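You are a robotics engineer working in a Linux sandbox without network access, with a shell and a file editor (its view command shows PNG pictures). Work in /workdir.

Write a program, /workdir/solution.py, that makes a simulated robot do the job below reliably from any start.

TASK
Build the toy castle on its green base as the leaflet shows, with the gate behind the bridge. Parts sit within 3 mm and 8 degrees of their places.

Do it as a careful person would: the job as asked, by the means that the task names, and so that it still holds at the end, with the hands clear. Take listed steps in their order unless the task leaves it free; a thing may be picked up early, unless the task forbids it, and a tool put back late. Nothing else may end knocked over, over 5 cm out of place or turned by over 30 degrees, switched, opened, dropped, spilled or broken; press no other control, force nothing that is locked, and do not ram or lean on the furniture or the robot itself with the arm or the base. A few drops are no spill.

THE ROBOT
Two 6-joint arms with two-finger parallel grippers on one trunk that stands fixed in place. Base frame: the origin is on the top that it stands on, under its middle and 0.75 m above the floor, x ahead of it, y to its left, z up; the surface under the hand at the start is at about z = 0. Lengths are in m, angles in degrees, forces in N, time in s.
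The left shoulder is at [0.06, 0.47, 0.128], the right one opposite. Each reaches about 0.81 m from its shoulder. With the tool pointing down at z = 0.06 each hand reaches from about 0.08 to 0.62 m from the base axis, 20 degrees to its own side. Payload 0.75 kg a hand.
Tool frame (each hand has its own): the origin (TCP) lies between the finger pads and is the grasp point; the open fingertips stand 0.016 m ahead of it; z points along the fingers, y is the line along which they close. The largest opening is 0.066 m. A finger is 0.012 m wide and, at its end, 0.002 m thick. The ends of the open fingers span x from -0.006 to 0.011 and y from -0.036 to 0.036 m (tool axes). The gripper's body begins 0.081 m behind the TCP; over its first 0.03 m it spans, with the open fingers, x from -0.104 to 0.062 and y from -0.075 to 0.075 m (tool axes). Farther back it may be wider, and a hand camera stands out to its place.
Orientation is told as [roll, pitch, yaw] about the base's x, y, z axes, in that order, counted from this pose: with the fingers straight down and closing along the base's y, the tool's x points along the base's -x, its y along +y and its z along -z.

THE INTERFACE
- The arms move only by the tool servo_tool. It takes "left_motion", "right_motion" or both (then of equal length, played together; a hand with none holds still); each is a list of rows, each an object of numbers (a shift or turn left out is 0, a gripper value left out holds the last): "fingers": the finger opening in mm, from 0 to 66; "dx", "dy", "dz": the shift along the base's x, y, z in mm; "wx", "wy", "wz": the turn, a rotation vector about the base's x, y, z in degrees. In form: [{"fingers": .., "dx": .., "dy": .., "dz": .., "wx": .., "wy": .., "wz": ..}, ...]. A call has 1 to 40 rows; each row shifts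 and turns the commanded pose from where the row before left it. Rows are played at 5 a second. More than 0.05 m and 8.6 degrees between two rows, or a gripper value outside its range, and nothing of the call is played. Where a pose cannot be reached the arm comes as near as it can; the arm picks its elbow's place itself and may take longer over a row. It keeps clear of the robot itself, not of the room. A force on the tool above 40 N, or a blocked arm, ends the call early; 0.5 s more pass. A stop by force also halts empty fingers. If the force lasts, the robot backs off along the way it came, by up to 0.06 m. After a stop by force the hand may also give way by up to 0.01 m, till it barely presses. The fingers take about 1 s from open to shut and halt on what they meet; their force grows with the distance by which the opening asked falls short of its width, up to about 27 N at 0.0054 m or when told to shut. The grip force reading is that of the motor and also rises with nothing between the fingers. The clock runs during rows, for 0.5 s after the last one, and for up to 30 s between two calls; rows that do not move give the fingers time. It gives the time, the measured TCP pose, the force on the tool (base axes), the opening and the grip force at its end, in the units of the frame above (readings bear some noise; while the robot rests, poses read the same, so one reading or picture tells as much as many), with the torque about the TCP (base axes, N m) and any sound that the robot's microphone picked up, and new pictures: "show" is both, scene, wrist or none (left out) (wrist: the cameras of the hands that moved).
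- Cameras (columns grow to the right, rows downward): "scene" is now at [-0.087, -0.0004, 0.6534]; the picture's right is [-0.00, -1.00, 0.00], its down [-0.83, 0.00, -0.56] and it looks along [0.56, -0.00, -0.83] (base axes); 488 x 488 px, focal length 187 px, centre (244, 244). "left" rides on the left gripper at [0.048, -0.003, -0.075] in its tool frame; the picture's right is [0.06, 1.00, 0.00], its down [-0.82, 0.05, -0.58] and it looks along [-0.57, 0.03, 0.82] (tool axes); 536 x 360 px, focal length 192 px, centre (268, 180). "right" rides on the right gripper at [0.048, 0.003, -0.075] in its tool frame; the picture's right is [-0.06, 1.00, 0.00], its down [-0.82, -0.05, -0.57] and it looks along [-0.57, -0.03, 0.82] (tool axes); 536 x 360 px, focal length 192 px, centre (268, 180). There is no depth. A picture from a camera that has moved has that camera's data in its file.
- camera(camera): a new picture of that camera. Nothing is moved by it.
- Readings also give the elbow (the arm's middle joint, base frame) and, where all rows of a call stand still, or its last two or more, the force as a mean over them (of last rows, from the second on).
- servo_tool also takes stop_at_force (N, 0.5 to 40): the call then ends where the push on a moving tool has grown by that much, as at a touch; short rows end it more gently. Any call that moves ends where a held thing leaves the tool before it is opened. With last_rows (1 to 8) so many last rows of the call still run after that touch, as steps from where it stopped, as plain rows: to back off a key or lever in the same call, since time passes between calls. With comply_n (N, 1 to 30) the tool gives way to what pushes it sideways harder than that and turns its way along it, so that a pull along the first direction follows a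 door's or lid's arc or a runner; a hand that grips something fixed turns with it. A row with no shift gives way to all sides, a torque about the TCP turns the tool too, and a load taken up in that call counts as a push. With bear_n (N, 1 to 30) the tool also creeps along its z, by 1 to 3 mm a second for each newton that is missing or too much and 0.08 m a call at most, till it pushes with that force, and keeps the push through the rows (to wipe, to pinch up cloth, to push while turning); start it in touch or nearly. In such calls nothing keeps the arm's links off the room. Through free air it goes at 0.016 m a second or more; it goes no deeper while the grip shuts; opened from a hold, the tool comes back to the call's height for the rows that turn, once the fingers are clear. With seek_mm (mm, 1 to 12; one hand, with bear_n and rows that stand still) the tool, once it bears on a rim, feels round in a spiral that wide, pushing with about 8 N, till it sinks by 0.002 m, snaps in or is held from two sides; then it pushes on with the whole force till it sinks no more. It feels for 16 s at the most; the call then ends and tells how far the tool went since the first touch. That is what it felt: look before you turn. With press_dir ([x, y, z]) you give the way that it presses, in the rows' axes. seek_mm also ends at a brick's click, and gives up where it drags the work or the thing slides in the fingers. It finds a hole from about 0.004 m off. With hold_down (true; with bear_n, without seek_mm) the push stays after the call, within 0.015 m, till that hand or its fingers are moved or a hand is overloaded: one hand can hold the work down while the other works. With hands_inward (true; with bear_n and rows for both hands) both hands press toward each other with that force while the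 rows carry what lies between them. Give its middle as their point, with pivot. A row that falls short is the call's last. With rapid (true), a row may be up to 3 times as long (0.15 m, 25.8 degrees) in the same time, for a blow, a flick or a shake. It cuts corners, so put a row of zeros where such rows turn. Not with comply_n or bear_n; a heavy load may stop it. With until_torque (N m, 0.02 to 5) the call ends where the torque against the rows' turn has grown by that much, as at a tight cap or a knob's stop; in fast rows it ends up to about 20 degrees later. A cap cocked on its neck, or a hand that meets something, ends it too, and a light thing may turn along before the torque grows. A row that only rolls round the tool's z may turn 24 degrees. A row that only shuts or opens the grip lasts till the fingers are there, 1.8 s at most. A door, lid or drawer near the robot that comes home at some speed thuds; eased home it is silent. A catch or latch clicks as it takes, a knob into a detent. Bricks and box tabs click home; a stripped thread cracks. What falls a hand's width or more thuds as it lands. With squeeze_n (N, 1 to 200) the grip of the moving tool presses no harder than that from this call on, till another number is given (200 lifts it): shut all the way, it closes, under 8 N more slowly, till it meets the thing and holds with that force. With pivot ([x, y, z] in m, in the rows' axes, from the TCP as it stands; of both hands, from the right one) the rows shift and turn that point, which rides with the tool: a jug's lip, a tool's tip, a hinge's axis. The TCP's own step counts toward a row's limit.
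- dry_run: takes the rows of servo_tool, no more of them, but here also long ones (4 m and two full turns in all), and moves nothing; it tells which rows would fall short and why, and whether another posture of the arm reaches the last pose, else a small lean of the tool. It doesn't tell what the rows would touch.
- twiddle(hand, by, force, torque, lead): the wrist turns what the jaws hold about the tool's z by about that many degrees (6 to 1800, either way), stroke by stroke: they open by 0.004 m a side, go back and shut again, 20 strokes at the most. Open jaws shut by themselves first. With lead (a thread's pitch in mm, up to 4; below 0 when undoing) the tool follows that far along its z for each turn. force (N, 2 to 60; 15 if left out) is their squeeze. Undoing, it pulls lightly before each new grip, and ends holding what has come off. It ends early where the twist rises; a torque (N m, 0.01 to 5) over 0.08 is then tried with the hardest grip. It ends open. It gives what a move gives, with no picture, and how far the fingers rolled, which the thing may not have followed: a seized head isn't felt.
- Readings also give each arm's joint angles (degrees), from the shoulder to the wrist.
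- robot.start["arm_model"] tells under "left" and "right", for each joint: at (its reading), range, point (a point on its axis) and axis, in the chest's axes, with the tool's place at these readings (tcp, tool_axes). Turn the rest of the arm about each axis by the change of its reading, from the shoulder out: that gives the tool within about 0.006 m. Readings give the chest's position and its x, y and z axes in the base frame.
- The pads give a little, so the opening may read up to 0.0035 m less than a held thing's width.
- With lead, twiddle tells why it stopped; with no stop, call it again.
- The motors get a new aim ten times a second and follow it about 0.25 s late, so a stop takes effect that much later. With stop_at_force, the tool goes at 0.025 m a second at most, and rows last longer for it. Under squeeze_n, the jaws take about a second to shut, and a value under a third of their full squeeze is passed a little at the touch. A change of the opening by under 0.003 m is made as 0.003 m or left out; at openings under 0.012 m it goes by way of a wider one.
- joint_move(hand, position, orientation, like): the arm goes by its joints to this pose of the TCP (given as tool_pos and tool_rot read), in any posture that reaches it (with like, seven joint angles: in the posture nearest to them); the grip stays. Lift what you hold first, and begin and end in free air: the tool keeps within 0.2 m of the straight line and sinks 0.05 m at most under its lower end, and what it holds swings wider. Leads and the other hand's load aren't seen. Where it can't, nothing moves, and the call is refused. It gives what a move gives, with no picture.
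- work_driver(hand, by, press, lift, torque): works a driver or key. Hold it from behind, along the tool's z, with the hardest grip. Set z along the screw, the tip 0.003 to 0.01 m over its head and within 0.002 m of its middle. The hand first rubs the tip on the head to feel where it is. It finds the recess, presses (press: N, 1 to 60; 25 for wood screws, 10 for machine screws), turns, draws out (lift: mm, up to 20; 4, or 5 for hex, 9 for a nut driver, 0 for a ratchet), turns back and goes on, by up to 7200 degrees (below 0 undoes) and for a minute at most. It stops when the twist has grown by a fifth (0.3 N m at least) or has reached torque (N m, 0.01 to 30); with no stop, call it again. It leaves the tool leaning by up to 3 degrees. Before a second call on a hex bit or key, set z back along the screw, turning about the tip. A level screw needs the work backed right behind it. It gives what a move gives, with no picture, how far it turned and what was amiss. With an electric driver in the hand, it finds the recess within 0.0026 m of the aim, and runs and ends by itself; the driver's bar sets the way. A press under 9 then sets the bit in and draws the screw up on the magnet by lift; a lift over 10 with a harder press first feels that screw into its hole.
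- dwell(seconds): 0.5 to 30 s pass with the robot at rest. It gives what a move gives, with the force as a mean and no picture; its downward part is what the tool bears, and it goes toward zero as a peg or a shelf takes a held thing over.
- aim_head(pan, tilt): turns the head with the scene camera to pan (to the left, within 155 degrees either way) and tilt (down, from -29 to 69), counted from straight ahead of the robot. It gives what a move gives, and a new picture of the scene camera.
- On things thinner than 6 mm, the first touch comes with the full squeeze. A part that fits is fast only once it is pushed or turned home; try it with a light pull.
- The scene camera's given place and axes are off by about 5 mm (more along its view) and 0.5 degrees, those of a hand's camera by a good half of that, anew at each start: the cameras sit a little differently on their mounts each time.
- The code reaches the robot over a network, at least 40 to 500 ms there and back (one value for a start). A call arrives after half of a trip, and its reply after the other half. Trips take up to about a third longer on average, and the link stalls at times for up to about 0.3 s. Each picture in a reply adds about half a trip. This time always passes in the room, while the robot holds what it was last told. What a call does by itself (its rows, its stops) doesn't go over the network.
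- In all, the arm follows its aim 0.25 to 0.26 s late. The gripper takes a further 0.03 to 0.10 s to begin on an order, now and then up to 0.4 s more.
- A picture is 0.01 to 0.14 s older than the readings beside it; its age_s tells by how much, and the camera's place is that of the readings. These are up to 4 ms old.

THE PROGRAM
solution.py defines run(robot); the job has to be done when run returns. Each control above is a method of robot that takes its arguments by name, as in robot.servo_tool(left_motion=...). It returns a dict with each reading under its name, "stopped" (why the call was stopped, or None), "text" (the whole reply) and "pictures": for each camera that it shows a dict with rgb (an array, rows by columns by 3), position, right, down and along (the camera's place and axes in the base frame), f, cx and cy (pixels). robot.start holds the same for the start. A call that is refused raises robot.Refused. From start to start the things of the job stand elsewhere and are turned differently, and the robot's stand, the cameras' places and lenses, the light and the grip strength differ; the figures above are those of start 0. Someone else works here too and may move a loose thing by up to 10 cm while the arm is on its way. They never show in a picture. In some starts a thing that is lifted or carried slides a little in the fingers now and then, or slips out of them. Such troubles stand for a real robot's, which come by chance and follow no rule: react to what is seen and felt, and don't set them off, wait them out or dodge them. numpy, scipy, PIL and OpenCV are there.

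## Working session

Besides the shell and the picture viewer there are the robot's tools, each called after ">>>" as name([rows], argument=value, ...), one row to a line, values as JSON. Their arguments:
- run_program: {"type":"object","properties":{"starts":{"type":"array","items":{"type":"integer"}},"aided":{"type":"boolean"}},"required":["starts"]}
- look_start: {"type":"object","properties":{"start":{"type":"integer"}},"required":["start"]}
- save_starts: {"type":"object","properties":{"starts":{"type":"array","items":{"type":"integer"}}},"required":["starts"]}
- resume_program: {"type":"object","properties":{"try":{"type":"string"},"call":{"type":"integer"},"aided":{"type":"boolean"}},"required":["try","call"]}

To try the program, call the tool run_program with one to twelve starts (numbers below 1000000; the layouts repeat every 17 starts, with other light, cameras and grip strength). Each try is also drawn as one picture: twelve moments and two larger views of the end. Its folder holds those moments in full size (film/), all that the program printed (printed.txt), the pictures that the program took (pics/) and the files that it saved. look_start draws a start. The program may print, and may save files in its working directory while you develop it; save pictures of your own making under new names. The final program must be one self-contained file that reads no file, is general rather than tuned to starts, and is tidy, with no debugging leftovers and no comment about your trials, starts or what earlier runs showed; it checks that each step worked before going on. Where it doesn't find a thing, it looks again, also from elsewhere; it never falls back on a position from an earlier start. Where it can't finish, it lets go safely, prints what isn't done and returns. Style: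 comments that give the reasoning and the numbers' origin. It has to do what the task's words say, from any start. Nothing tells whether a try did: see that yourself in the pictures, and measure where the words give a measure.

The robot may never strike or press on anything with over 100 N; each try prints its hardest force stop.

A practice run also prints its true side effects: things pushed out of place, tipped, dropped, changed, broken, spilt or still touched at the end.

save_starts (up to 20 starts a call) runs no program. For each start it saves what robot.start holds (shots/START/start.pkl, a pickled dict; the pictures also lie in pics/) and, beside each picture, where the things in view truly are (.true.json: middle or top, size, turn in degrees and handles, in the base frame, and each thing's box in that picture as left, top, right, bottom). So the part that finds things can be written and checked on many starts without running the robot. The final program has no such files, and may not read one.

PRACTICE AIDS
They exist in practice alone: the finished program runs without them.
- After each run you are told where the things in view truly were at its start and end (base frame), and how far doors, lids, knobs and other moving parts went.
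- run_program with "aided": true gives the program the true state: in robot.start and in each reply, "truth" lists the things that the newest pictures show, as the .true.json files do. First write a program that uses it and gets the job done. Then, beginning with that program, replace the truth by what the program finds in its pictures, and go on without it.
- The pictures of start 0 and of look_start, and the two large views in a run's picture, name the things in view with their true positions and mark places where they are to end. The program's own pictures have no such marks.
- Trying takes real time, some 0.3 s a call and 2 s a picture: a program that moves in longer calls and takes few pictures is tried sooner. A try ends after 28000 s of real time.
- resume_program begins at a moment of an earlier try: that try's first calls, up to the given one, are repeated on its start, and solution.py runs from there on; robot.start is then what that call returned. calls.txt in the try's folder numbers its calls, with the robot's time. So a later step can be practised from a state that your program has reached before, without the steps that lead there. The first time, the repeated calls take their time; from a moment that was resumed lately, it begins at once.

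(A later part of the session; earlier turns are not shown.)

```bash
cd /workdir; cat src/c_vision.py
```

```text
from b_shapes import *  #DEV


# ---------------------------------------------------------------------------------------------
# Vision: poses are found by laying the shapes' edges on the edges in the pictures.
# ---------------------------------------------------------------------------------------------

class Body:
    """Something with a pose: a part, a hand or a camera. It moves along with its parent."""

    def __init__(self, T, shape=None, parent=None):
        self.T, self.shape, self.parent = T, shape, parent
        self.bounded = self.box = None

    def line(self):
        return [self] + (self.parent.line() if self.parent else [])

    def middle(self):
        return carry(self.T, self.shape.middle) if self.shape else self.T[:3, 3]

    def blocks(self, eye, rays):
        """Which of the lines from the eye to eye + ray meet this body."""
        to = self.middle() - eye
        if not len(rays) or to @ to - max((unit(rays) @ to).max(), 0) ** 2 > self.shape.radius ** 2:
            return np.zeros(len(rays), bool)
        return self.shape.blocks(carry(inverse(self.T), eye), rays @ self.T[:3, :3])

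    def bounds(self):
        if self.bounded is not self.T:
            corners = carry(self.T, self.shape.corners)
            self.bounded, self.box = self.T, (corners.min(0), corners.max(0))
        return self.box

    def lowest(self):
        return self.bounds()[0][2]

    def gap(self, other):
        """Clearance to another body, as far as it is under 25 mm."""
        gap = 25.0
        low = np.maximum(self.bounds()[0], other.bounds()[0]) - gap
        high = np.minimum(self.bounds()[1], other.bounds()[1]) + gap
        if (low + gap < high).all():
            for a, b in ((self, other), (other, self)):
                points = carry(a.T, a.shape.skin)
                points = points[((points > low) & (points < high)).all(1)]
                gap = b.shape.distance(carry(inverse(b.T), points)).min(initial=gap)
        return gap


class Thing(Body):
    """Its parent is the base once it is built in, and the arm while it is held."""

    def __init__(self, kind, T):
        super().__init__(T, SHAPES[kind])
        self.kind, self.sightings, self.votes = kind, 0, np.zeros(6)


class View(Body):
    """A picture and the pose of the camera that took it."""

    def __init__(self, picture, T, parent=None):
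        super().__init__(T, None, parent)
        self.rgb = picture["rgb"].astype(np.float32)
        self.f = picture["f"]
        self.centre = np.array([picture["cx"], picture["cy"]]) - 0.5  # pixel middles are whole
        self.hidden = np.zeros(self.rgb.shape[:2], bool)
        self.smooth = cv2.GaussianBlur(self.rgb, (0, 0), 0.6)
        self.slopes = [cv2.Scharr(self.smooth, -1, *order) / 32 for order in ((1, 0), (0, 1))]
        # Slope of an edge that is just clearly there: the grain plus 2 % of the brightness.
        self.faint = 2.0 + 0.02 * cv2.blur(self.rgb.mean(2), (5, 5))
        self.maps = {}

    def pixels(self, local):
        """Pixels of points given in the camera's axes."""
        return self.centre + self.f * local[..., :2] / np.maximum(local[..., 2:], 1.0)

    def index(self, pixels):
        """Row and column of each pixel, and whether it is in the picture and not hidden."""
        height, width = self.hidden.shape
        column = np.clip(pixels[..., 0] + 0.5, 0, width - 1).astype(int)
        row = np.clip(pixels[..., 1] + 0.5, 0, height - 1).astype(int)
        inside = (column > 2) & (column < width - 3) & (row > 2) & (row < height - 3)
        return row, column, inside & ~self.hidden[row, column]

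    def locate(self, points):
        return self.index(self.pixels(carry(inverse(self.T), points)))

    def share(self, body):
        """How much of the body is in the picture."""
        return self.locate(carry(body.T, body.shape.skin))[2].mean()

    def cover(self, bodies, margin):
        """The pixels that these bodies cover, and `margin` more round them."""
        cover = np.zeros(self.hidden.shape, np.uint8)
        for body in bodies:
            for solid in body.shape.solids:
                local = carry(inverse(self.T) @ body.T, solid.corners)
                front, back = local[local[:, 2] >= 5], local[local[:, 2] < 5]
                cut = [a + (b - a) * (a[2] - 5) / (a[2] - b[2]) for a in front for b in back]
                if len(front):
                    outline = self.pixels(np.vstack([front, *cut])).round().astype(np.int32)
                    cv2.fillConvexPoly(cover, cv2.convexHull(outline), 1)
        return cv2.dilate(cover, np.ones((2 * margin + 1,) * 2, np.uint8)) > 0

    def edge_points(self, body, blockers, spacing=3.0):
        """The points on the body's edges that this camera sees, about `spacing` pixels apart: their
        numbers in the shape, their pixels, the edges' normals and the length that each stands for."""
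        shape = body.shape
        to_camera = inverse(self.T) @ body.T
        sight = shape.points - inverse(to_camera)[:3, 3]
        left, right = (np.einsum("ij,ij->i", sight, side) < 0 for side in (shape.left, shape.right))
        local = carry(to_camera, shape.points)
        pixels = self.pixels(local)
        ids = np.flatnonzero(np.where(shape.soft, left ^ right, left | right) & self.index(pixels)[2] & (local[:, 2] > 15))
        along = self.pixels(local[ids] + shape.steps[ids] @ to_camera[:3, :3].T) - pixels[ids]
        length = np.linalg.norm(along, axis=1)
        thin = np.diff(np.cumsum(length) // spacing, prepend=-1) > 0
        ids, along, length = ids[thin], along[thin], np.maximum(length[thin], spacing)
        rays = carry(body.T, shape.points[ids] + 0.15 * shape.out[ids]) - self.T[:3, 3]
        seen = np.ones(len(ids), bool)
        for blocker in blockers if len(ids) else ():
            seen[seen] = ~blocker.blocks(self.T[:3, 3], rays[seen])
        return ids[seen], pixels[ids[seen]], unit(along[seen, ::-1] * [-1, 1]), length[seen]

    def edges_near(self, pixels, normals, reach):
        """For each point the four clearest edges along its normal: distances and clearness (0..1)."""
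        step = max(0.5, reach / 10)
        ts = np.arange(-reach - step, reach + 1.5 * step, step)
        line = pixels[:, None] + ts[:, None] * normals[:, None]
        across = along = 0
        for aside in (-1.5, 0, 1.5):
            at = (line + aside * (normals[:, ::-1] * [-1, 1])[:, None]).astype(np.float32)
            gx, gy = (cv2.remap(s, at, None, cv2.INTER_CUBIC) / 3 for s in self.slopes)
            across = across + gx * normals[:, :1, None] + gy * normals[:, 1:, None]
            along = along + gy * normals[:, :1, None] - gx * normals[:, 1:, None]
        across, along = np.linalg.norm(across, axis=2), np.linalg.norm(along, axis=2)
        before, here, after = across[:, :-2], across[:, 1:-1], across[:, 2:]
        row, column, usable = self.index(line[:, 1:-1])
        peak = (here > before) & (here >= after) & (here > 2 * along[:, 1:-1]) & usable
        place = ts[1:-1] + step * (after - before) / np.maximum(4 * here - 2 * before - 2 * after, 1e-6)
        # A sharpened picture has a halo beside each edge: a peak next to a far higher one is not real.
        crest = cv2.dilate(across, np.ones((1, 2 * round(2.5 / step) + 1), np.uint8))[:, 1:-1]
        clear = here ** 2 / (here ** 2 + self.faint[row, column] ** 2)
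        clear *= peak * np.minimum(1, 2 * here / (crest + 1e-6)) ** 2
        best = np.argsort(-clear, axis=1)[:, :4]
        return np.take_along_axis(place * peak, best, 1), np.take_along_axis(clear, best, 1)

    def edge_map(self, spread):
        """For eight directions, how near each pixel is to a clear edge of that direction (0..1)."""
        if spread not in self.maps:
            gx, gy = self.slopes
            xx, yy, xy = (cv2.blur((a * b).sum(2), (3, 3)) for a, b in ((gx, gx), (gy, gy), (gx, gy)))
            power = np.hypot(xx - yy, 2 * xy)
            angle = np.arctan2(2 * xy, xx - yy)
            clear = power / (power + 4 * self.faint ** 2) * ~self.hidden
            layers = [clear * np.maximum(np.cos(angle - k * np.pi / 4), 0) ** 2 for k in range(8)]
            layers = [cv2.dilate(layer.astype(np.float32), np.ones((spread, spread), np.uint8)) for layer in layers]
            self.maps[spread] = np.array([cv2.GaussianBlur(layer, (0, 0), 0.3 * spread) for layer in layers], np.float16)
        return self.maps[spread]

    def edge_values(self, local, normals, spread):
        """How well each edge point (camera axes) lies on an edge, and where it is in the picture."""
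        layer = np.rint(np.arctan2(normals[:, 1], normals[:, 0]) * 8 / np.pi).astype(int) % 8
        row, column, usable = self.index(self.pixels(local))
        return self.edge_map(spread)[layer, row, column].astype(np.float32), row, column, usable

    def tint_map(self, kind):
        """How well each pixel's colour suits this kind of thing (0..1)."""
        if "tints" not in self.maps:
            log = np.log(self.smooth + 4)
            tints = np.dstack([log.mean(2), log[..., 0] - log[..., 1], log[..., 1] - log[..., 2]])
            # The table is the brighter half of what is nearly colourless in the working area.
            row, column, usable = self.locate(grid(np.arange(40, 500, 10), span(540, 10), [0]))
            table = tints[row[usable], column[usable]]
            table = table[np.abs(table[:, 1:] - [0.04, 0.1]).max(1) < 0.18]
            if len(table) < 20:
                table = tints.reshape(-1, 3)
            self.maps["tints"] = tints - np.median(table[table[:, 0] >= np.median(table[:, 0])], 0) + [0.05, 0, 0]
        if kind not in self.maps:
            middle, spread = TINTS[kind]
            self.maps[kind] = (1 / (1 + ((((self.maps["tints"] - middle) / spread) ** 2).sum(2) / 2.5) ** 2)).astype(np.float16)
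        return self.maps[kind]


class Match:
    """The bodies' edge points in one view, each with the picture's edges near it."""

    def __init__(self, view, bodies, blockers, reach):
        self.view, self.bodies = view, bodies
        found = [view.edge_points(body, blockers) for body in bodies]
        self.owner = np.concatenate([np.full(len(f[0]), k) for k, f in enumerate(found)])
        self.ids, self.pixels, self.normals, self.length = map(np.concatenate, zip(*found))
        self.places, self.clear = np.zeros((2, 0, 4))
        self.trust = np.ones(len(self.ids))
        if not len(self.ids):
            return
        self.places, self.clear = view.edges_near(self.pixels, self.normals, reach)
        # Edges that run side by side (the two rims of a chamfer) melt into one in the picture.
        # Trust those less, and leave an edge in the picture to the model's edge nearest to it.
        a, b = cKDTree(self.pixels).query_pairs(5.0, output_type="ndarray").T
        a, b = np.r_[a, b], np.r_[b, a]
        gap = ((self.pixels[b] - self.pixels[a]) * self.normals[a]).sum(1)
        beside = (np.abs((self.normals[a] * self.normals[b]).sum(1)) > 0.9) & (np.abs(gap) > 0.4)
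        room = np.full((2, len(self.ids)), 9.0)
        np.minimum.at(room, ((gap[beside] > 0).astype(int), a[beside]), np.abs(gap[beside]))
        self.trust = np.clip(room.min(0) / 4, 0.3, 1) ** 2
        if reach <= 2.5:
            self.clear *= (self.places > -room[0, :, None] / 2 - 0.2) & (self.places < room[1, :, None] / 2 + 0.2)

    def misses(self, tolerance):
        """At the present poses: the points, how far each is from its best edge, the belief in that
        pairing, and how the miss grows as the point moves."""
        points = np.vstack([carry(body.T, body.shape.points[self.ids[self.owner == k]])
                            for k, body in enumerate(self.bodies)])
        local = carry(inverse(self.view.T), points)
        moved = ((self.view.pixels(local) - self.pixels) * self.normals).sum(1)
        miss = moved[:, None] - self.places
        belief = self.clear / (1 + (miss / tolerance) ** 2) ** 2
        best = belief.argmax(1)[:, None]
        miss, belief = (np.take_along_axis(x, best, 1)[:, 0] for x in (miss, belief))
        slope = np.c_[self.normals, -(self.normals * local[:, :2]).sum(1) / local[:, 2]]
        return points, miss, belief, slope * self.view.f / local[:, 2:] @ self.view.T[:3, :3].T


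class Fit:
    """Moves what is in `free` until the bodies' edges lie on those of the pictures.

    `free` maps a body, a hand or a view to the doubt in its pose against its parent: a covariance
    or six deviations (three shifts, three turns, base axes). `others` only hide things or ride
    along. Each stage looks for edges within a narrower reach (pixels)."""

    def __init__(self, views, bodies, free, others=(), reaches=(6, 3.5, 2, 2)):
        blockers = list(dict.fromkeys([*bodies, *others]))
        self.movers = list(free)
        self.riders = {link for body in [*views, *blockers] for link in body.line()}
        self.prior = block_diag(*(np.linalg.inv(doubt) if np.ndim(doubt) == 2 else np.diag(np.power(doubt, -2.0))
                                  for doubt in free.values()))
        self.gone = np.zeros(len(self.prior))
        for reach in reaches:
            self.matches = [Match(view, bodies, blockers, reach) for view in views]
            for _ in range(4):
                self.improve(max(0.7, reach * 0.4))
        self.tally = {body: np.zeros(2) for body in bodies}
        for match in self.matches:
            weight = match.length * match.trust
            good = weight * np.minimum(1, 1.5 * match.misses(1.2)[2])
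            for k, body in enumerate(bodies):
                self.tally[body] += good[match.owner == k].sum(), weight[match.owner == k].sum()

    def rows(self, match, points, slope):
        """How each miss grows with each mover's six numbers."""
        J = np.zeros((len(points), len(self.prior)))
        for k, mover in enumerate(self.movers):
            carried = np.array([mover in body.line() for body in match.bodies], float)
            sign = carried[match.owner] - (mover in match.view.line())
            lever = np.radians(np.cross(points - mover.middle(), slope))
            J[:, 6 * k:6 * k + 6] = sign[:, None] * np.c_[slope, lever]
        return J

    def improve(self, tolerance):
        self.information, pull = self.prior, self.prior @ self.gone
        for match in self.matches:
            points, miss, belief, slope = match.misses(tolerance)
            # Errors are alike along an edge: 20 pixels of it count as one reading, good to 0.25.
            weight = belief * match.trust * match.length / 20 / 0.25 ** 2
            J = self.rows(match, points, slope)
            self.information = self.information + J.T @ (J * weight[:, None])
            pull = pull + J.T @ (weight * miss)
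        step = -np.linalg.solve(self.information, pull)
        self.gone += step
        motions = {m: nudge(s, m.middle()) for m, s in zip(self.movers, step.reshape(-1, 6))}
        for rider in self.riders:
            for link in rider.line():
                if link in motions:
                    rider.T = motions[link] @ rider.T

    def doubt(self, mover):
        k = 6 * self.movers.index(mover)
        return np.linalg.inv(self.information)[k:k + 6, k:k + 6]

    def seen(self, body):
        """Length of the body's edges that should be in sight, in pixels."""
        return self.tally.get(body, (0, 0))[1]

    def quality(self, body):
        """Share of them that was found: 0.6 to 0.9 for a true pose, under 0.45 for a false one."""
        return self.tally.get(body, (0, 0))[0] / max(self.seen(body), 1.0)

    def evidence(self, body):
        return (self.quality(body) - 0.45) * self.seen(body)


def peaks(options, scores, apart, count):
    """Numbers of the best options, no two of them nearer than `apart`."""
    chosen, scores = [], np.array(scores, float)
    while len(chosen) < count and scores.max(initial=-np.inf) > -np.inf:
        chosen.append(scores.argmax())
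        scores[np.linalg.norm(options - options[chosen[-1]], axis=1) < apart] = -np.inf
    return chosen


def likely_steps(view, bodies, blockers, steps, pivot, spread=5, count=3):
    """Of many motions of the bodies (six numbers each, base axes, about the pivot), the few that
    lay their edges best on the picture's."""
    found = [(body, *view.edge_points(body, blockers, 5.0)) for body in bodies]
    points = np.vstack([carry(body.T, body.shape.points[ids]) for body, ids, *_ in found])
    if len(points) < 10:
        return []
    some = np.unique(np.linspace(0, len(points) - 1, 160).astype(int))
    points, normals = points[some], np.vstack([f[3] for f in found])[some]
    turns = view.T[:3, :3].T @ Rotation.from_rotvec(steps[:, 3:], degrees=True).as_matrix()
    shifts = carry(inverse(view.T), pivot + steps[:, :3])
    local = (points - pivot).astype(np.float32) @ turns.transpose(0, 2, 1).astype(np.float32) + shifts[:, None].astype(np.float32)
    values, _, _, usable = view.edge_values(local, normals, spread)
    where = view.pixels(local[:, ::20]).reshape(len(steps), -1)
    apart = 1.2 * spread * np.sqrt(where.shape[1] / 2)
    return [nudge(steps[k], pivot) for k in peaks(where, np.where(usable, values, 0.25).mean(1), apart, count)]
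```

```bash
cd /workdir; cat src/d_search.py src/e_arm.py
```

```text
from c_vision import *  #DEV


# ---------------------------------------------------------------------------------------------
# Finding things whose place is not known.
# ---------------------------------------------------------------------------------------------

CELL = 55.0  # within this width a thing shows nearly the same edges
SPOTS = grid(span(CELL / 2, 5), span(CELL / 2, 5), [0]).astype(np.float32)
STANDING = (3, 3, 0.05, 0.05, 0.05, 4)  # doubts in the pose of a thing that stands on a level top
LYING = (3, 3, 2, 4, 4, 4)


def twins(kind):
    return [pose(yaw=yaw) for yaw in range(0, 360, REPEAT[kind])]


def upright(kind):
    """Poses to try for a standing thing. Which of its six corners is which is settled afterwards."""
    if kind == "leaflet":
        return [pose(yaw=yaw) for yaw in span(18, 3)]
    whole, step = {"base": (60, 4), "tower": (60, 10), "flag": (360, 20)}.get(kind, (REPEAT[kind], 10))
    return [pose(yaw=yaw) for yaw in range(0, whole, step)]


@functools.cache
def rests(kind):
    """The other ways in which it can lie: on each side of its hull that has its middle over it."""
    shape = SHAPES[kind]
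    hull, middle = Solid(shape.corners), shape.inside.mean(0)
    downs, found = [-UP], []
    for plane in sorted(hull.planes, key=lambda p: -(p[:3] @ middle + p[3])):
        down, height = plane[:3], -(plane[:3] @ middle + plane[3])
        new = all(down @ twin[:3, :3] @ known < 0.97 for known in downs for twin in twins(kind))
        if new and hull.distance(middle + height * down) < 0.01:
            downs.append(down)
            R = Rotation.align_vectors([-UP], [down])[0].as_matrix()
            found.append(pose(height * UP - R @ middle, R))
    return found


def toppled(kind):
    return [pose(yaw=yaw) @ rest for rest in rests(kind) for yaw in range(0, 360, 12)]


def cells(xs, ys, z=0.0):
    return grid(np.arange(xs[0], xs[1] + 1, CELL), np.arange(ys[0], ys[1] + 1, CELL), [z])


def score_cell(kind, cell, postures, view, taken):
    """The best spot in this cell for each posture, by colour and by edges: (score, pose)."""
    shape, far = SHAPES[kind], norm(view.T[:3, 3] - cell)

    def tint(points):
        row, column, usable = view.locate(points)
        usable &= ~taken[row, column]
        return (view.tint_map(kind)[row, column] * usable).sum(-1, float) / (usable.sum(-1) + 0.2 * points.shape[-2])

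    if tint((cell + SPOTS[::2, None] + np.outer([4, 20, 45], UP))[:, :, None]).max() < 0.3:
        return []
    found = []
    for posture in postures:
        body = Body(shifted(posture, cell), shape)
        tints = tint(carry(body.T, shape.inside[:24]) + SPOTS[:, None])
        good = np.flatnonzero(tints > 0.35)
        if len(good):
            ids, _, normals, _ = view.edge_points(body, (), 4.0)
            points = carry(inverse(view.T) @ body.T, shape.points[ids]).astype(np.float32)
            blur = 3 if far > 350 else 5 if far > 190 else 9  # about what 5 mm look like from there
            values, row, column, usable = view.edge_values(points + (SPOTS[good] @ view.T[:3, :3])[:, None], normals, blur)
            usable &= ~taken[row, column]
            scores = (values * usable).sum(1) / (usable.sum(1) + 15) * np.sqrt(tints[good])
            found.append((scores.max(), shifted(body.T, SPOTS[good[scores.argmax()]])))
    return found


def face(thing, view, others, doubt):
    """A tower or the base has the same outline six ways round. Each picture votes for one."""
    start, tries = thing.T, []
    for k in range(6):
        thing.T = start @ pose(yaw=60 * k)
        thing.votes[k] += Fit([view], [thing], {thing: doubt}, others, (2.5, 2)).evidence(thing)
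        tries.append(thing.T)
    best = thing.votes.argmax()
    thing.T, thing.votes = tries[best], np.roll(thing.votes, -best)


def tint_of(thing, view, others):
    """How well the colours suit a thing at its pose."""
    points = carry(thing.T, thing.shape.inside[:150])
    row, column, usable = view.locate(points)
    for other in others:
        if other is not thing and other.shape is not SHAPES["base"]:  # things may lie on the base
            usable &= ~other.blocks(view.T[:3, 3], points - view.T[:3, 3])
    return view.tint_map(thing.kind)[row[usable], column[usable]].sum(dtype=float) / max(usable.sum(), 1)


def search(kind, count, view, where, postures, others, doubt=STANDING):
    """Things of this kind in the cells `where`, apart from the known `others`: (merit, thing).
    A thing that the picture's border cuts is easily mistaken, so it is left to another picture."""
    taken = view.cover([body for body in others if body.shape is not SHAPES["base"]], 1)
    guesses = [guess for cell in where for guess in score_cell(kind, cell, postures, view, taken)]
    guesses = sorted((guess for guess in guesses if guess[0] > 0.2), key=lambda guess: -guess[0])[:300]
    guesses = [(score, T) for score, T in guesses if view.share(Body(T, SHAPES[kind])) > 0.7]
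    marks = np.array([[*carry(T, SHAPES[kind].middle), *(25 * T[:3, 2])] for _, T in guesses])
    found = []
    for k in peaks(marks, [score for score, _ in guesses], 10, 2 * count + 4):
        thing = Thing(kind, guesses[k][1])
        fit = Fit([view], [thing], {thing: doubt}, others, (6, 4, 2.5, 2))
        if kind in ("tower", "base") and fit.quality(thing) > 0.35:
            face(thing, view, others, doubt)
            fit = Fit([view], [thing], {thing: doubt}, others, (3, 2))
        tint = tint_of(thing, view, others)
        trace("   cand", kind, round(guesses[k][0], 2), thing.T[:3, 3].round(), round(yaw_of(thing.T)), round(lean_of(thing.T)), f"q {fit.quality(thing):.2f} seen {fit.seen(thing):.0f} tint {tint:.2f}", level=3)  #DEV
        if fit.quality(thing) > 0.57 and fit.seen(thing) > 70 and tint > 0.55:
            found.append((fit.evidence(thing) * tint, thing))
    return sorted(found, key=lambda pair: -pair[0])
from d_search import *  #DEV


# ---------------------------------------------------------------------------------------------
# An arm: its kinematics, what its readings get wrong, and how it trails its command.
# ---------------------------------------------------------------------------------------------

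class Trouble(Exception):
    """A step has not worked. The job goes on from what is then seen."""


# The links are those of robot.start["arm_model"]: waist, shoulder, elbow and a three-axis wrist.
# The ranges stop short of the joints' own, of the straight elbow and of the straight wrist.
AXES = np.eye(3)[[2, 1, 1, 2, 1, 2]]
LENGTHS = (0.0, 305.94, 300.0, 0.0, 0.0, 200.0)
RANGES = np.array([(-135, 135), (-88, 79), (14, 161), (-170, 170), (12, 123), (-171, 171)])
DOWN = np.diag([-1.0, 1.0, -1.0])
WIDEST = 66.0

# The true hand differs from the read one by four sets of six numbers, which are learnt from the
# pictures: the arm's mounting, its joints' zeros, the tool's seat, and a rest that changes from
# posture to posture. These are their sizes, as found by fitting them to many views of the base.
FLAWS = np.array([8, 8, 3, 0.5, 0.5, 1, 0.1, 0.5, 0.5, 3, 2, 3,
                  0.6, 0.6, 0.8, 0.3, 0.3, 0.1, 0.6, 0.6, 0.6, 0.1, 0.1, 0.1])

# A joint only follows once its command leads by about this many degrees (stepped to and fro).
PLAY = np.array([0.1, 0.45, 0.35, 0.15, 0.18, 0.12])


def camera_pose(picture):
    axes = Rotation.from_matrix(np.c_[picture["right"], picture["down"], picture["along"]])
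    return pose(1000 * np.array(picture["position"]), axes.as_matrix())


def fingers_at(T, opening, shapes=FINGERS, parent=None):
    return [Body(T @ pose((0, side * opening / 2, 0)), shape, parent) for side, shape in shapes.items()]


class Arm(Body):
    """T is where the hand is believed to be truly; q are the joint angles as they are read."""

    def __init__(self, robot, side):
        super().__init__(np.eye(4), GRIPPER)
        self.robot, self.side, self.sign = robot, side, 1 if side == "left" else -1
        self.shoulder = np.array([60.0, 470.0 * self.sign, 128.0])
        self.flaws, self.doubt = np.zeros(24), np.diag(FLAWS ** 2)
        self.held = None
        self.command = self.reading(robot.start)
        self.q, self.sag = self.solve(self.command), np.zeros(6)
        self.note(robot.start)
        self.told_mount = inverse(self.command) @ camera_pose(robot.start["pictures"][side])
        self.mount = self.find_mount(robot.start["pictures"][side])

    def links(self, q):
        """Poses at the ends of the six links; the last is the tool's."""
        T, ends = pose(self.shoulder), []
        for angle, axis, length in zip(q, AXES, LENGTHS):
            R = turn(angle * axis)
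            T = T @ pose(length * R[:, 2], R)
            ends.append(T)
        return ends

    def solve(self, T):
        """Joint angles for a read pose, elbow up. Beyond the reach the elbow comes out straight."""
        x, y, z = T[:3, 3] - LENGTHS[5] * T[:3, 2] - self.shoulder
        upper, lower = LENGTHS[1:3]
        waist = np.arctan2(y, x)
        elbow = np.arccos(min((x * x + y * y + z * z - upper ** 2 - lower ** 2) / (2 * upper * lower), 1))
        shoulder = np.arctan2(np.hypot(x, y), z) - np.arctan2(lower * np.sin(elbow), upper + lower * np.cos(elbow))
        M = (turn(0, 0, np.degrees(waist)) @ turn(0, np.degrees(shoulder + elbow), 0)).T @ T[:3, :3]
        return np.degrees([waist, shoulder, elbow, np.arctan2(M[1, 2], M[0, 2]),
                           np.arccos(np.clip(M[2, 2], -1, 1)), np.arctan2(M[2, 1], -M[2, 0])])

    def truly(self, q):
        mount, zeros, tool, rest = self.flaws.reshape(4, 6)
        T = nudge(mount, self.shoulder) @ self.links(q + zeros)[-1] @ as_pose(tool)
        return nudge(rest, T[:3, 3]) @ T

    def joints_for(self, T):
        mount, zeros, tool, rest = self.flaws.reshape(4, 6)
        T = nudge(-rest, T[:3, 3]) @ T
        return self.solve(inverse(nudge(mount, self.shoulder)) @ T @ inverse(as_pose(tool))) - zeros

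    @staticmethod
    def spare(q):
        """Degrees by which the joints are within their ranges."""
        return min((q - RANGES[:, 0]).min(), (RANGES[:, 1] - q).min())

    def leverage(self):
        """How the hand's pose changes with each of the flaws."""
        def turns(axes, points):
            return np.vstack([np.radians(np.cross(axes, self.T[:3, 3] - points)).T, axes.T])

        starts = [pose(self.shoulder), *self.links(self.q + self.flaws[6:12])[:-1]]
        axes = np.array([T[:3, :3] @ axis for T, axis in zip(starts, AXES)])
        return np.hstack([np.eye(6, 3), turns(np.eye(3), self.shoulder), turns(axes, np.array(starts)[:, :3, 3]),
                          block_diag(self.T[:3, :3], self.T[:3, :3]), np.eye(6)])

    def pose_doubt(self):
        J = self.leverage()
        return J @ self.doubt @ J.T

    def learn(self, doubt):
        """A picture has moved T, and leaves this doubt in it: a Kalman step for the flaws."""
        before = self.pose_doubt()
        gain = self.doubt @ self.leverage().T @ np.linalg.inv(before)
        self.flaws = self.flaws + gain @ offset(self.truly(self.q), self.T)
        self.flaws[18:] += offset(self.truly(self.q), self.T)
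        self.doubt = self.doubt - gain @ (before - doubt) @ gain.T + np.diag((0.03 * FLAWS) ** 2)

    def reading(self, reply):
        turned = Rotation.from_euler("xyz", reply[f"{self.side}_tool_rot"], degrees=True)
        return pose(1000 * np.array(reply[f"{self.side}_tool_pos"]), turned.as_matrix() @ DOWN)

    def note(self, reply):
        self.opening = 1000 * reply[f"{self.side}_grip_width"]
        self.squeeze = reply[f"{self.side}_gripper_force"]
        self.told_joints = reply[f"{self.side}_joint angles"]
        self.arrive(self.reading(reply))

    def arrive(self, read):
        """Take a new reading. The rest of the error is forgotten over some 40 degrees of travel."""
        q = self.solve(read)
        kept = np.r_[np.ones(18), np.full(6, np.exp(-norm(q - self.q) / 40))]
        self.flaws = self.flaws * kept
        self.doubt = self.doubt * np.outer(kept, kept) + np.diag((1 - kept ** 2) * FLAWS ** 2)
        T = self.truly(q)
        if self.held:
            self.held.T = T @ inverse(self.T) @ self.held.T
        self.q, self.T = q, T

    def find_mount(self, picture):
        """The camera's true place on the hand, from where it sees the fingers. It starts from the
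        drawing's place (the mean of the told ones), which is off by 2 to 3 mm along each axis."""
        along = unit(np.array([-0.5735, 0.0343 * self.sign, 0.8184]))
        down = unit(np.cross(along, [0.0597 * self.sign, 0.9982, 0]))
        view = View(picture, pose((47.5, -3 * self.sign, -75.6), np.c_[np.cross(down, along), down, along]))
        fingers = fingers_at(np.eye(4), self.opening, FINGER_EDGES)
        steps = grid(span(8, 1), span(8, 1), span(9, 1.5), [0], [0], [0])
        view.T = inverse(likely_steps(view, fingers, (), steps, np.zeros(3))[0]) @ view.T
        fit = Fit([view], fingers, {view: (3, 3, 3, 0.25, 0.25, 0.25)})
        trace("mount", self.side, view.T[:3, 3], [round(fit.quality(f), 2) for f in fingers])  #DEV
        return view.T

    def view(self):
        """A picture from the hand's camera. Its told place is a fresh reading of the tool's, too."""
        picture = self.robot.camera(camera=self.side)["pictures"][self.side]
        self.arrive(camera_pose(picture) @ inverse(self.told_mount))
        view = View(picture, self.T @ self.mount, self)
        view.hidden |= view.cover(fingers_at(self.T, self.opening), 3)
        view.hidden[-8:] = True  # the gripper's body may show there
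        return view

    def parts(self, T, opening):
        """Gripper, fingers and forearm, with the tool at this pose."""
        forearm = self.links(self.joints_for(T) + self.flaws[6:12])[2]
        return [Body(T, GRIPPER), *fingers_at(T, opening), Body(forearm, FOREARM)]

    def play(self, rows, **options):
        """Play rows, and return why they were stopped, if they were."""
        for first in range(0, len(rows), 40):
            reply = self.robot.servo_tool(**{f"{self.side}_motion": rows[first:first + 40]}, **options)
            self.note(reply)
            if reply["stopped"]:
                self.command, self.sag = self.reading(reply), np.zeros(6)
                return reply["stopped"]
        return None

    def rows_to(self, aims):
        """Rows that lead the command through these joint angles, each within a row's limits."""
        rows, command = [], self.command
        for aim in aims:
            step = offset(command, self.links(aim)[-1])
            count = int(max(norm(step[:3]) / 45, norm(step[3:]) / 8)) + 1
            rows += [dict(zip(("dx", "dy", "dz", "wx", "wy", "wz"), (step / count).tolist()))] * count
            command = self.links(aim)[-1]
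        return rows, command

    def follow(self, path, learn_sag=True):
        """Move through these true poses, one to a row. Each joint's command leads by its play in
        the way it moves and is centred again at the end, so that the arm does not creep on."""
        aims, q, lead = [], self.q, np.zeros(6)
        for T in path:
            before, q = q, self.joints_for(T)
            if self.spare(q) < min(0, self.spare(self.q)) - 1.5:
                raise Trouble(f"the {self.side} arm cannot reach that far")
            lead = np.where(np.abs(q - before) > 0.025, PLAY * np.sign(q - before), lead)
            aims.append(q + self.sag + lead)
        rows, command = self.rows_to([*aims, aims[-1], aims[-1], q + self.sag])
        if len(path) > 2 and "short" in self.robot.dry_run(**{f"{self.side}_motion": rows[:40]})["text"]:
            raise Trouble(f"the {self.side} arm would meet the robot")
        self.command = command
        if stopped := self.play(rows):
            raise Trouble(stopped)
        if np.abs(q - self.q).max() > 8:
            raise Trouble(f"the {self.side} arm is not where it was sent")
        if learn_sag:
            self.sag = np.clip(self.sag + q - self.q, -3, 3)

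    def glide(self, goal, step=20.0, learn_sag=True):
        """Straight to the goal, at `step` mm a row."""
        way = offset(self.T, goal)
        count = int(max(norm(way[:3]), 4 * norm(way[3:])) / step) + 1
        self.follow([between(self.T, goal, (k + 1) / count) for k in range(count)], learn_sag)

    def miss(self, goal, point=TIP):
        """How far a point that rides on the tool is from where it should be; 1 degree counts 0.7 mm."""
        return np.hypot(norm(carry(goal, point) - carry(self.T, point)), 0.7 * norm(offset(self.T, goal)[3:]))

    def settle(self, goal, tolerance, point=TIP):
        for _ in range(8):
            if self.miss(goal, point) < tolerance:
                break
            self.glide(goal, 10)
            trace("   settle", offset(self.T, goal), "sag", self.sag, level=2)  #DEV

    def anchor(self):
        """Rows are steps from a command that is not told. A move by joints sets it outright."""
        self.command = self.links(self.q + self.sag)[-1]
        angles = Rotation.from_matrix(self.command[:3, :3] @ DOWN).as_euler("xyz", degrees=True)
        self.note(self.robot.joint_move(hand=self.side, position=(self.command[:3, 3] / 1000).tolist(),
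                                        orientation=angles.tolist(), like=list(self.told_joints)))

    def set_fingers(self, opening, **options):
        if stopped := self.play([{"fingers": float(min(opening, WIDEST))}, {"dx": 0.0}, {"dx": 0.0}], **options):
            raise Trouble(stopped)
```

```bash
cd /workdir; cat src/f_scene.py src/g_plan.py
```

```text
from e_arm import *  #DEV


# ---------------------------------------------------------------------------------------------
# The scene: what stands where. Every picture corrects it, and the arm that took it.
# ---------------------------------------------------------------------------------------------

KIT = {"roof": 3, "tower": 3, "turret": 3, "gate": 1, "battlement": 2, "keep": 1, "bridge": 1, "flag": 1}
TABLE = cells((30, 580), (-522.5, 523))


def spread(doubt, T=np.eye(4)):
    """Covariance in base axes of six deviations along the axes of T."""
    R = block_diag(T[:3, :3], T[:3, :3])
    return R @ np.diag(np.square(doubt)) @ R.T


def is_standing(thing):
    return lean_of(thing.T) < 1 and abs(thing.T[2, 3]) < 1


def pin_down(view, mover, bodies, others, doubt, enough=0.6):
    """Fit one pose that may be far off. Unless the present one leads to a good fit, start again from
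    the likeliest of many others within its doubt. Returns the quality of the best."""
    start = {body: body.T for body in {mover, view, *bodies, *others} if mover in body.line()}

    def attempt(motion):
        for body, T in start.items():
            body.T = motion @ T
        fit = Fit([view], bodies, {mover: doubt}, others)
        seen, evidence = sum(map(fit.seen, bodies)), sum(map(fit.evidence, bodies))
        return evidence, 0.45 + evidence / max(seen, 1), {body: body.T for body in start}

    tries = [attempt(np.eye(4))]
    if tries[0][1] < enough:
        for body, T in start.items():
            body.T = T
        steps = np.random.default_rng(0).multivariate_normal(np.zeros(6), 2 * doubt, 4000)
        motions = likely_steps(view, bodies, [*bodies, *others], steps, mover.middle())
        tries += [attempt(inverse(motion) if view in start else motion) for motion in motions]
    _, quality, poses = max(tries, key=lambda t: t[0])
    for body, T in poses.items():
        body.T = T
    return quality


class Scene:
    def __init__(self, robot):
        self.robot = robot
        self.arms = [Arm(robot, side) for side in ("left", "right")]
        self.fixtures = [Body(pose(), CAMERA_POST), *(Body(pose(a.shoulder * [1, 1, 0]), PEDESTAL) for a in self.arms)]
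        self.base = self.leaflet = None
        self.parts = []

    def missing(self):
        counts = {kind: count - sum(part.kind == kind for part in self.parts) for kind, count in KIT.items()}
        return {kind: count for kind, count in counts.items() if count}

    def standing(self):
        """All that is there, but for the arms and what they hold."""
        bodies = [*self.fixtures, self.leaflet, self.base, *self.parts]
        return [body for body in bodies if body and body.parent not in self.arms]

    def obstacles(self, arm):
        """All that this arm must keep clear of."""
        other = self.arms[arm is self.arms[0]]
        return self.standing() + other.parts(other.T, other.opening)

    def head_view(self):
        picture = self.robot.camera(camera="scene")["pictures"]["scene"]
        view = View(picture, camera_pose(picture))
        view.hidden |= view.cover([body for arm in self.arms for body in arm.parts(arm.T, arm.opening)], 0)
        return view

    def doubt(self, thing):
        """How far a thing may be from where it was last seen, when nothing has touched it."""
        if thing is self.base:
            return spread((1, 1, 0.02, 0.02, 0.02, 0.4))
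        if thing.parent is self.base:
            return spread((0.4, 0.4, 0.15, 0.15, 0.15, 1))
        if thing.parent:  # flat pads leave it free to slide along them and to turn between them
            return spread((1, 0.4, 1, 0.5, 1.5, 3 if thing.kind == "flag" else 0.6), thing.parent.T)
        return spread((1.5, 1.5, 0.02, 0.02, 0.02, 2) if is_standing(thing) else (1.5, 1.5, 1, 2, 2, 2))

    def look(self, arm, touched=None):
        """Take a picture with this hand and correct all that it shows. `touched` gives wider doubts
        for things that may have moved. Parts that are plainly not there any more are forgotten."""
        view, touched = arm.view(), touched or {}
        others = self.obstacles(arm)
        near = [thing for thing in [self.base, *self.parts] if thing is not arm.held
                and norm(thing.middle() - view.T[:3, 3]) < 480 and view.share(thing) > 0]
        if arm.held:
            loose = touched.get(arm.held, 9 * self.doubt(arm.held))
            pin_down(view, arm.held, [arm.held], (), loose)
            others.append(arm.held)
        steady = [thing for thing in near if thing not in touched] or near
        if steady:
            shaky = 1e-6 * np.eye(6) + arm.pose_doubt() + spread((1.5, 1.5, 0.5, 0.1, 0.1, 0.3))
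            start = {body: body.T for body in (arm, view, arm.held) if body}
            if pin_down(view, arm, steady, others, shaky) < 0.47:
                for body, T in start.items():
                    body.T = T
        for thing in near:
            if thing in touched:
                pin_down(view, thing, [thing], others, touched[thing])
        things = near + [arm.held] * bool(arm.held)
        if not things:
            return view, None
        fit = Fit([view], things, {arm: arm.pose_doubt(), **{t: self.doubt(t) for t in things}}, others, (4, 2.5, 2))
        trace(" look", arm.side, "moved", offset(arm.truly(arm.q), arm.T), " ".join(f"{t.kind[:4]}{'*' * (t is arm.held)}:{fit.quality(t):.2f}/{fit.seen(t):.0f}" for t in things))  #DEV
        arm.learn(fit.doubt(arm))
        for thing in near:
            if thing.kind == "tower" and not thing.parent and np.ptp(np.sort(thing.votes)[-2:]) < 120:
                face(thing, view, others, self.doubt(thing))
            if fit.seen(thing) > 70 and fit.quality(thing) > 0.5:
                thing.sightings += 1
            elif fit.seen(thing) > 70:
                self.recheck(thing, view, others)
        return view, fit

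    def recheck(self, thing, view, others):
        """A thing is not seen well at its pose: look round that, and forget it if it is gone."""
        start = {body: body.T for body in [self.base, *self.parts] if thing in body.line()}
        wide = (5, 5, 0.02, 0.02, 0.02, 3 if thing is self.base else 8) if is_standing(thing) else (3, 3, 3, 5, 5, 5)
        before = Fit([view], [thing], {thing: self.doubt(thing)}, others, (2,)).quality(thing)
        quality = pin_down(view, thing, [thing], others, spread(wide))
        trace("  recheck", thing.kind, start[thing][:3, 3], f"{before:.2f} -> {quality:.2f} tint {tint_of(thing, view, others):.2f}", offset(start[thing], thing.T))  #DEV
        if quality < max(0.55, before + 0.15):
            for body, T in start.items():
                body.T = T
            if before < 0.33 and thing in self.parts:
                self.parts.remove(thing)

    def find(self, arm, view, lying=False):
        """Look through a picture for the parts that are missing."""
        where, others, found = [cell for cell in TABLE if norm(cell - view.T[:3, 3]) < 450], self.obstacles(arm), []
        for kind, count in self.missing().items():
            found += search(kind, count, view, where, upright(kind), others)
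            if lying:
                found += search(kind, count, view, where, toppled(kind), others, LYING)
        for _, thing in sorted(found, key=lambda pair: -pair[0]):
            if thing.kind in self.missing() and all(thing.gap(other) > -3 for other in self.obstacles(arm)):
                trace("  found", thing.kind, thing.T[:3, 3], round(yaw_of(thing.T)), "lean", round(lean_of(thing.T)), round(_))  #DEV
                self.parts.append(thing)

    def find_base(self):
        """The base and the leaflet, from the head's camera. Built-in parts move with the base."""
        view = self.head_view()
        found = search("base", 1, view, cells((140, 530), (-192.5, 193)), upright("base"), ())
        if not found:
            raise Trouble("the base is not to be seen")
        base = found[0][1]
        if self.base is None:
            self.base = base
        motion = base.T @ inverse(self.base.T)
        for thing in [self.base, *self.parts]:
            if self.base in thing.line():
                thing.T = motion @ thing.T
        leaflets = search("leaflet", 1, view, cells((415, 640), (-220, 220)), upright("leaflet"), [base])
        self.leaflet = leaflets[0][1] if leaflets else self.leaflet
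        trace("base", base.T[:3, 3], yaw_of(base.T), "leaflet", self.leaflet and self.leaflet.T[:3, 3])  #DEV
from f_scene import *  #DEV


# ---------------------------------------------------------------------------------------------
# Planning: which hand takes which part how, and by which way it goes.
# ---------------------------------------------------------------------------------------------

Grip = collections.namedtuple("Grip", "T width back cost")  # T: the tool in the part's frame
Move = collections.namedtuple("Move", "cost arm part grip goal")

X, Y = np.eye(3)[:2]
FLATS = [polar(1, angle) for angle in (30, 90, 150)]

# Where the fingertips bear, the directions in which they may close, the width there and a cost.
# They bear near the middle of the weight and low enough for a cap to fit between the fingers.
# The costly holds are for parts that have fallen over.
HOLDS = {
    "tower": [((0, 0, 40), [Y], 52.1, 0), ((0, 0, 65.5), FLATS, 44.75, 6)],
    "gate": [((0, 0, 41), [Y], 11.8, 0), ((30, 0, 30), [Y], 11.8, 5), ((-30, 0, 30), [Y], 11.8, 5),
             ((30.4, 0, 29), [UP], 58, 5), ((-30.4, 0, 29), [UP], 58, 5)],
    "battlement": [((0, 0, 36), [Y], 11.8, 0), ((30, 0, 30), [Y], 11.8, 5), ((-30, 0, 30), [Y], 11.8, 5),
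                   ((30.4, 0, 29), [UP], 58, 5), ((-30.4, 0, 29), [UP], 58, 5)],
    "keep": [((0, 0, 84), FLATS, 34.2, 0)],
    "bridge": [((0, 0, 9.5), [Y], 43.6, 0)],
    "turret": [((0, 0, 16), FLATS, 52.2, 0)],
    "flag": [((0, 0, 11), [polar(1, angle) for angle in (70, 90, 110)], 14.5, 0)],
    "roof": [((0, 0, 30), FLATS, 50.3, 0), ((0, 0, 42), FLATS, 42.2, 0), ((0, 0, 54), FLATS, 34.2, 1)],
}
WIDER, RELEASE = 24.0, 14.0  # the fingers open by this much more than the part is wide, to take and to leave it
MARGIN = 16.0                # clearance on the way, where the arm trails its command by some mm
JOINT_STEPS = np.array([3.5, 3.0, 4.0, 7.0, 6.0, 7.5])  # degrees a row: about 0.17 m/s at full stretch


@functools.cache
def grips(kind):
    """Each hold, with the hand turned about the closing direction and either way round."""
    part, found = Body(np.eye(4), SHAPES[kind]), []
    for point, directions, width, cost in HOLDS[kind]:
        for closing, flip, pitch in itertools.product(directions, (1, -1), np.arange(-180, 180, 7.5)):
            ahead = -UP if abs(closing[2]) < 0.5 else Y
            R = np.c_[np.cross(flip * closing, ahead), flip * closing, ahead] @ turn(0, pitch, 0)
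            T = pose(point - R @ TIP, R)
            if part.gap(Body(T, GRIPPER)) > 6 and min(map(part.gap, fingers_at(T, width))) > -1:
                back = TIP[2] - carry(inverse(T), part.shape.corners)[:, 2].min() + 20
                found.append(Grip(T, width, max(back, 55), cost))
    return found


def backed(T, distance):
    return T @ pose((0, 0, -distance))


def clearance(bodies, obstacles):
    return min(min([body.lowest(), *map(body.gap, obstacles)]) for body in bodies)


class Stand:
    """A pose at which a part is taken or left, and what each arm and grip costs there. The hand
    comes and goes backward along its fingers, and upward by `rise` with the part."""

    def __init__(self, scene, part, T, rise=30.0, wider=WIDER):
        self.part, self.T, self.rise, self.wider = part, T, rise, wider
        self.obstacles = [body for body in scene.standing() if body is not part]
        self.strain, self.crowding = functools.cache(self.strain), functools.cache(self.crowding)

    def strain(self, arm, k):
        grip = grips(self.part.kind)[k]
        tool = self.T @ grip.T
        if tool[2, 2] > -0.45:
            return np.inf
        # Leaning away from its camera, the hand sees the part's side and what is under it.
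        pitch, roll = np.degrees(np.arcsin(-tool[2, :2]))
        cost = ((pitch - (8 if self.part.kind in ("gate", "battlement") else 20)) / 25) ** 2 + abs(roll) / 30
        for T in (tool, shifted(tool, self.rise * UP), backed(tool, grip.back)):
            q = arm.joints_for(T)
            if arm.spare(q) < 3:
                return np.inf
            cost += 2 * np.exp(-arm.spare(q) / 10) + (q[3] / 120) ** 2
        return cost

    def crowding(self, arm, k):
        grip = grips(self.part.kind)[k]
        tool, least = self.T @ grip.T, np.inf
        for T in (tool, *(backed(tool, share * grip.back) for share in (0.5, 1)),
                  *(shifted(tool, share * self.rise * UP) for share in (0.5, 1))):
            bodies = arm.parts(T, min(grip.width + self.wider, WIDEST))
            # Only the fingertips may come as near as 3 mm to the table.
            least = min(least, clearance(bodies, self.obstacles), bodies[0].lowest() - 4)
            if least < 3:
                return np.inf
        return 4 * max(0, 1 - least / 14) ** 2


class Planner:
    def __init__(self, scene):
        self.scene = scene
        self.tried = collections.Counter()  # a grip that has failed on a part costs more next time

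    def move(self, start, ends):
        """The best way from one stand to any of some others in one go. Clearances take long to
        check, so that is left out for moves that cannot be the best any more."""
        part, options = start.part, []
        upright = max(lean_of(start.T), lean_of(ends[0].T)) < 20
        for arm, (k, grip) in itertools.product(self.scene.arms, enumerate(grips(part.kind))):
            if part.parent in (None, arm) and not (upright and grip.cost >= 5) and start.strain(arm, k) < np.inf:
                cost = grip.cost + 2 * self.tried[part, arm, k] + start.strain(arm, k)
                options += [(cost + end.strain(arm, k), arm, k, end) for end in ends]
        best = Move(np.inf, None, part, None, None)
        for cost, arm, k, end in sorted(options, key=lambda option: option[0]):
            if cost >= best.cost:
                break
            if cost + end.crowding(arm, k) < best.cost and cost + end.crowding(arm, k) + start.crowding(arm, k) < best.cost:
                best = Move(cost + end.crowding(arm, k) + start.crowding(arm, k), arm, part, k, end.T)
        return best

    def free_stands(self, part, postures):
        """Poses on the table with room for the part and a hand, spot by spot, the nearest first."""
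        others = [body for body in self.scene.standing() if body is not part]
        spots = grid(np.arange(110, 471, 20), span(440, 20), [0])
        room = np.full(len(spots), 70.0)
        for body, height in itertools.product(others, (5, 45)):
            room = np.minimum(room, body.shape.distance(carry(inverse(body.T), spots + height * UP)))
        merits = np.where(room > 40, 4 * room - np.linalg.norm(spots - part.middle(), axis=1), -np.inf)
        for spot in spots[peaks(spots, merits, 50, 60)]:
            poses = [pose(spot, yaw=yaw) @ posture for posture in postures
                     for yaw in range(0, REPEAT[part.kind] if lean_of(posture) < 1 else 360, 20)]
            yield [Stand(self.scene, part, T) for T in poses if min(map(Body(T, part.shape).gap, others)) > 20]

    def detour(self, start, ends):
        """Where no one move will do: set the part down so that one will, or nearer to upright."""
        part, needed = start.part, turns_needed(start.part.kind, start.T)
        postures = [np.eye(4)] if needed < 2 else [T for T in rests(part.kind) if turns_needed(part.kind, T) < 2]
        best, finds = Move(np.inf, None, part, None, None), 0
        for stands in self.free_stands(part, postures):
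            for stand in stands:
                move = self.move(start, [stand])
                if move.cost < best.cost and not needed:
                    move = move._replace(cost=move.cost + self.move(stand, ends).cost)
                best = min(best, move, key=lambda move: move.cost)
            finds += best.cost < np.inf
            if best.cost < 2 + finds + 6 * bool(needed):  # the longer the search, the less choosy
                break
        return best


def turns_needed(kind, T):
    """How often a part must be set down before it stands: a grip must suit both ways of lying."""
    def suit(T):
        return {k for k, grip in enumerate(grips(kind)) if (T @ grip.T)[2, 2] < -0.45
                and clearance([Body(T @ grip.T, GRIPPER), *fingers_at(T @ grip.T, WIDEST)], ()) > 3}

    return 0 if lean_of(T) < 20 else 1 if suit(T) & suit(np.eye(4)) else 2


def raised(arm, T, height):
    """This pose lifted to a height, and drawn toward the shoulder as far as the reach demands."""
    T = shifted(T, max(0, height - T[2, 3]) * UP)
    inward = unit((arm.shoulder - T[:3, 3]) * [1, 1, 0])
    options = [shifted(T, pull * inward) for pull in range(0, 150, 15)]
    return next((option for option in options if arm.spare(arm.joints_for(option)) > 3), None)


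def gaps_at(arm, T, obstacles):
    """Clearances of the arm and its load, with the tool at T: to the table and to each obstacle."""
    bodies = arm.parts(T, arm.opening)
    if arm.held:
        bodies.append(Body(T @ inverse(arm.T) @ arm.held.T, arm.held.shape))
    return np.array([min(body.lowest() for body in bodies), *(min(map(other.gap, bodies)) for other in obstacles)])


def in_the_open(arm, T, obstacles):
    """The lowest pose straight over this one that is well clear of everything, or else the clearest."""
    best = (-np.inf, T)
    for option in (shifted(T, rise * UP) for rise in range(0, 121, 10)):
        if arm.spare(arm.joints_for(option)) < 2 or best[0] >= MARGIN:
            break
        gap = gaps_at(arm, option, obstacles).min()
        best = (gap, option) if gap > best[0] + 1 else best
    return best[1]


def route(arm, goal, obstacles):
    """A way to the goal by straight lines in the joints, no higher than need be. Near its ends,
    where the hand is close to things on purpose, it only has to draw away from them."""
    def sweep(corners):
        qs, path = [arm.q, *map(arm.joints_for, corners)], []
        for a, b in zip(qs, qs[1:]):
            count = int(np.ceil((np.abs(b - a) / JOINT_STEPS).max()))
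            path += [arm.truly(a + (b - a) * (k + 1) / count) for k in range(count)]
        return path or [goal]

    def is_clear(T):
        needs = [end_gaps + 0.15 * norm(T[:2, 3] - end[:2, 3]) - 3 for end, end_gaps in ends]
        return (gaps_at(arm, T, obstacles) >= np.minimum(MARGIN, np.minimum(*needs))).all()

    ends, rng = [(T, gaps_at(arm, T, obstacles)) for T in (arm.T, goal)], np.random.default_rng(0)
    ways = [[]] + [[raised(arm, T, height) for T in (arm.T, goal)] for height in min(arm.T[2, 3], goal[2, 3]) + np.arange(25, 300, 25)]
    for _ in range(40):
        height, middle = rng.uniform(120, 330), arm.truly((arm.q + arm.joints_for(goal)) / 2)
        ways.append([raised(arm, T, height) for T in (arm.T, shifted(middle, rng.normal(0, 80, 3) * [1, 1, 0]), goal)])
    for corners in ways:
        if all(corner is not None for corner in corners):
            path = sweep([*corners, goal])
            if all(is_clear(path[k]) for k in rng.permutation(len(path))):
                return path
    raise Trouble(f"the {arm.side} arm finds no clear way")
```

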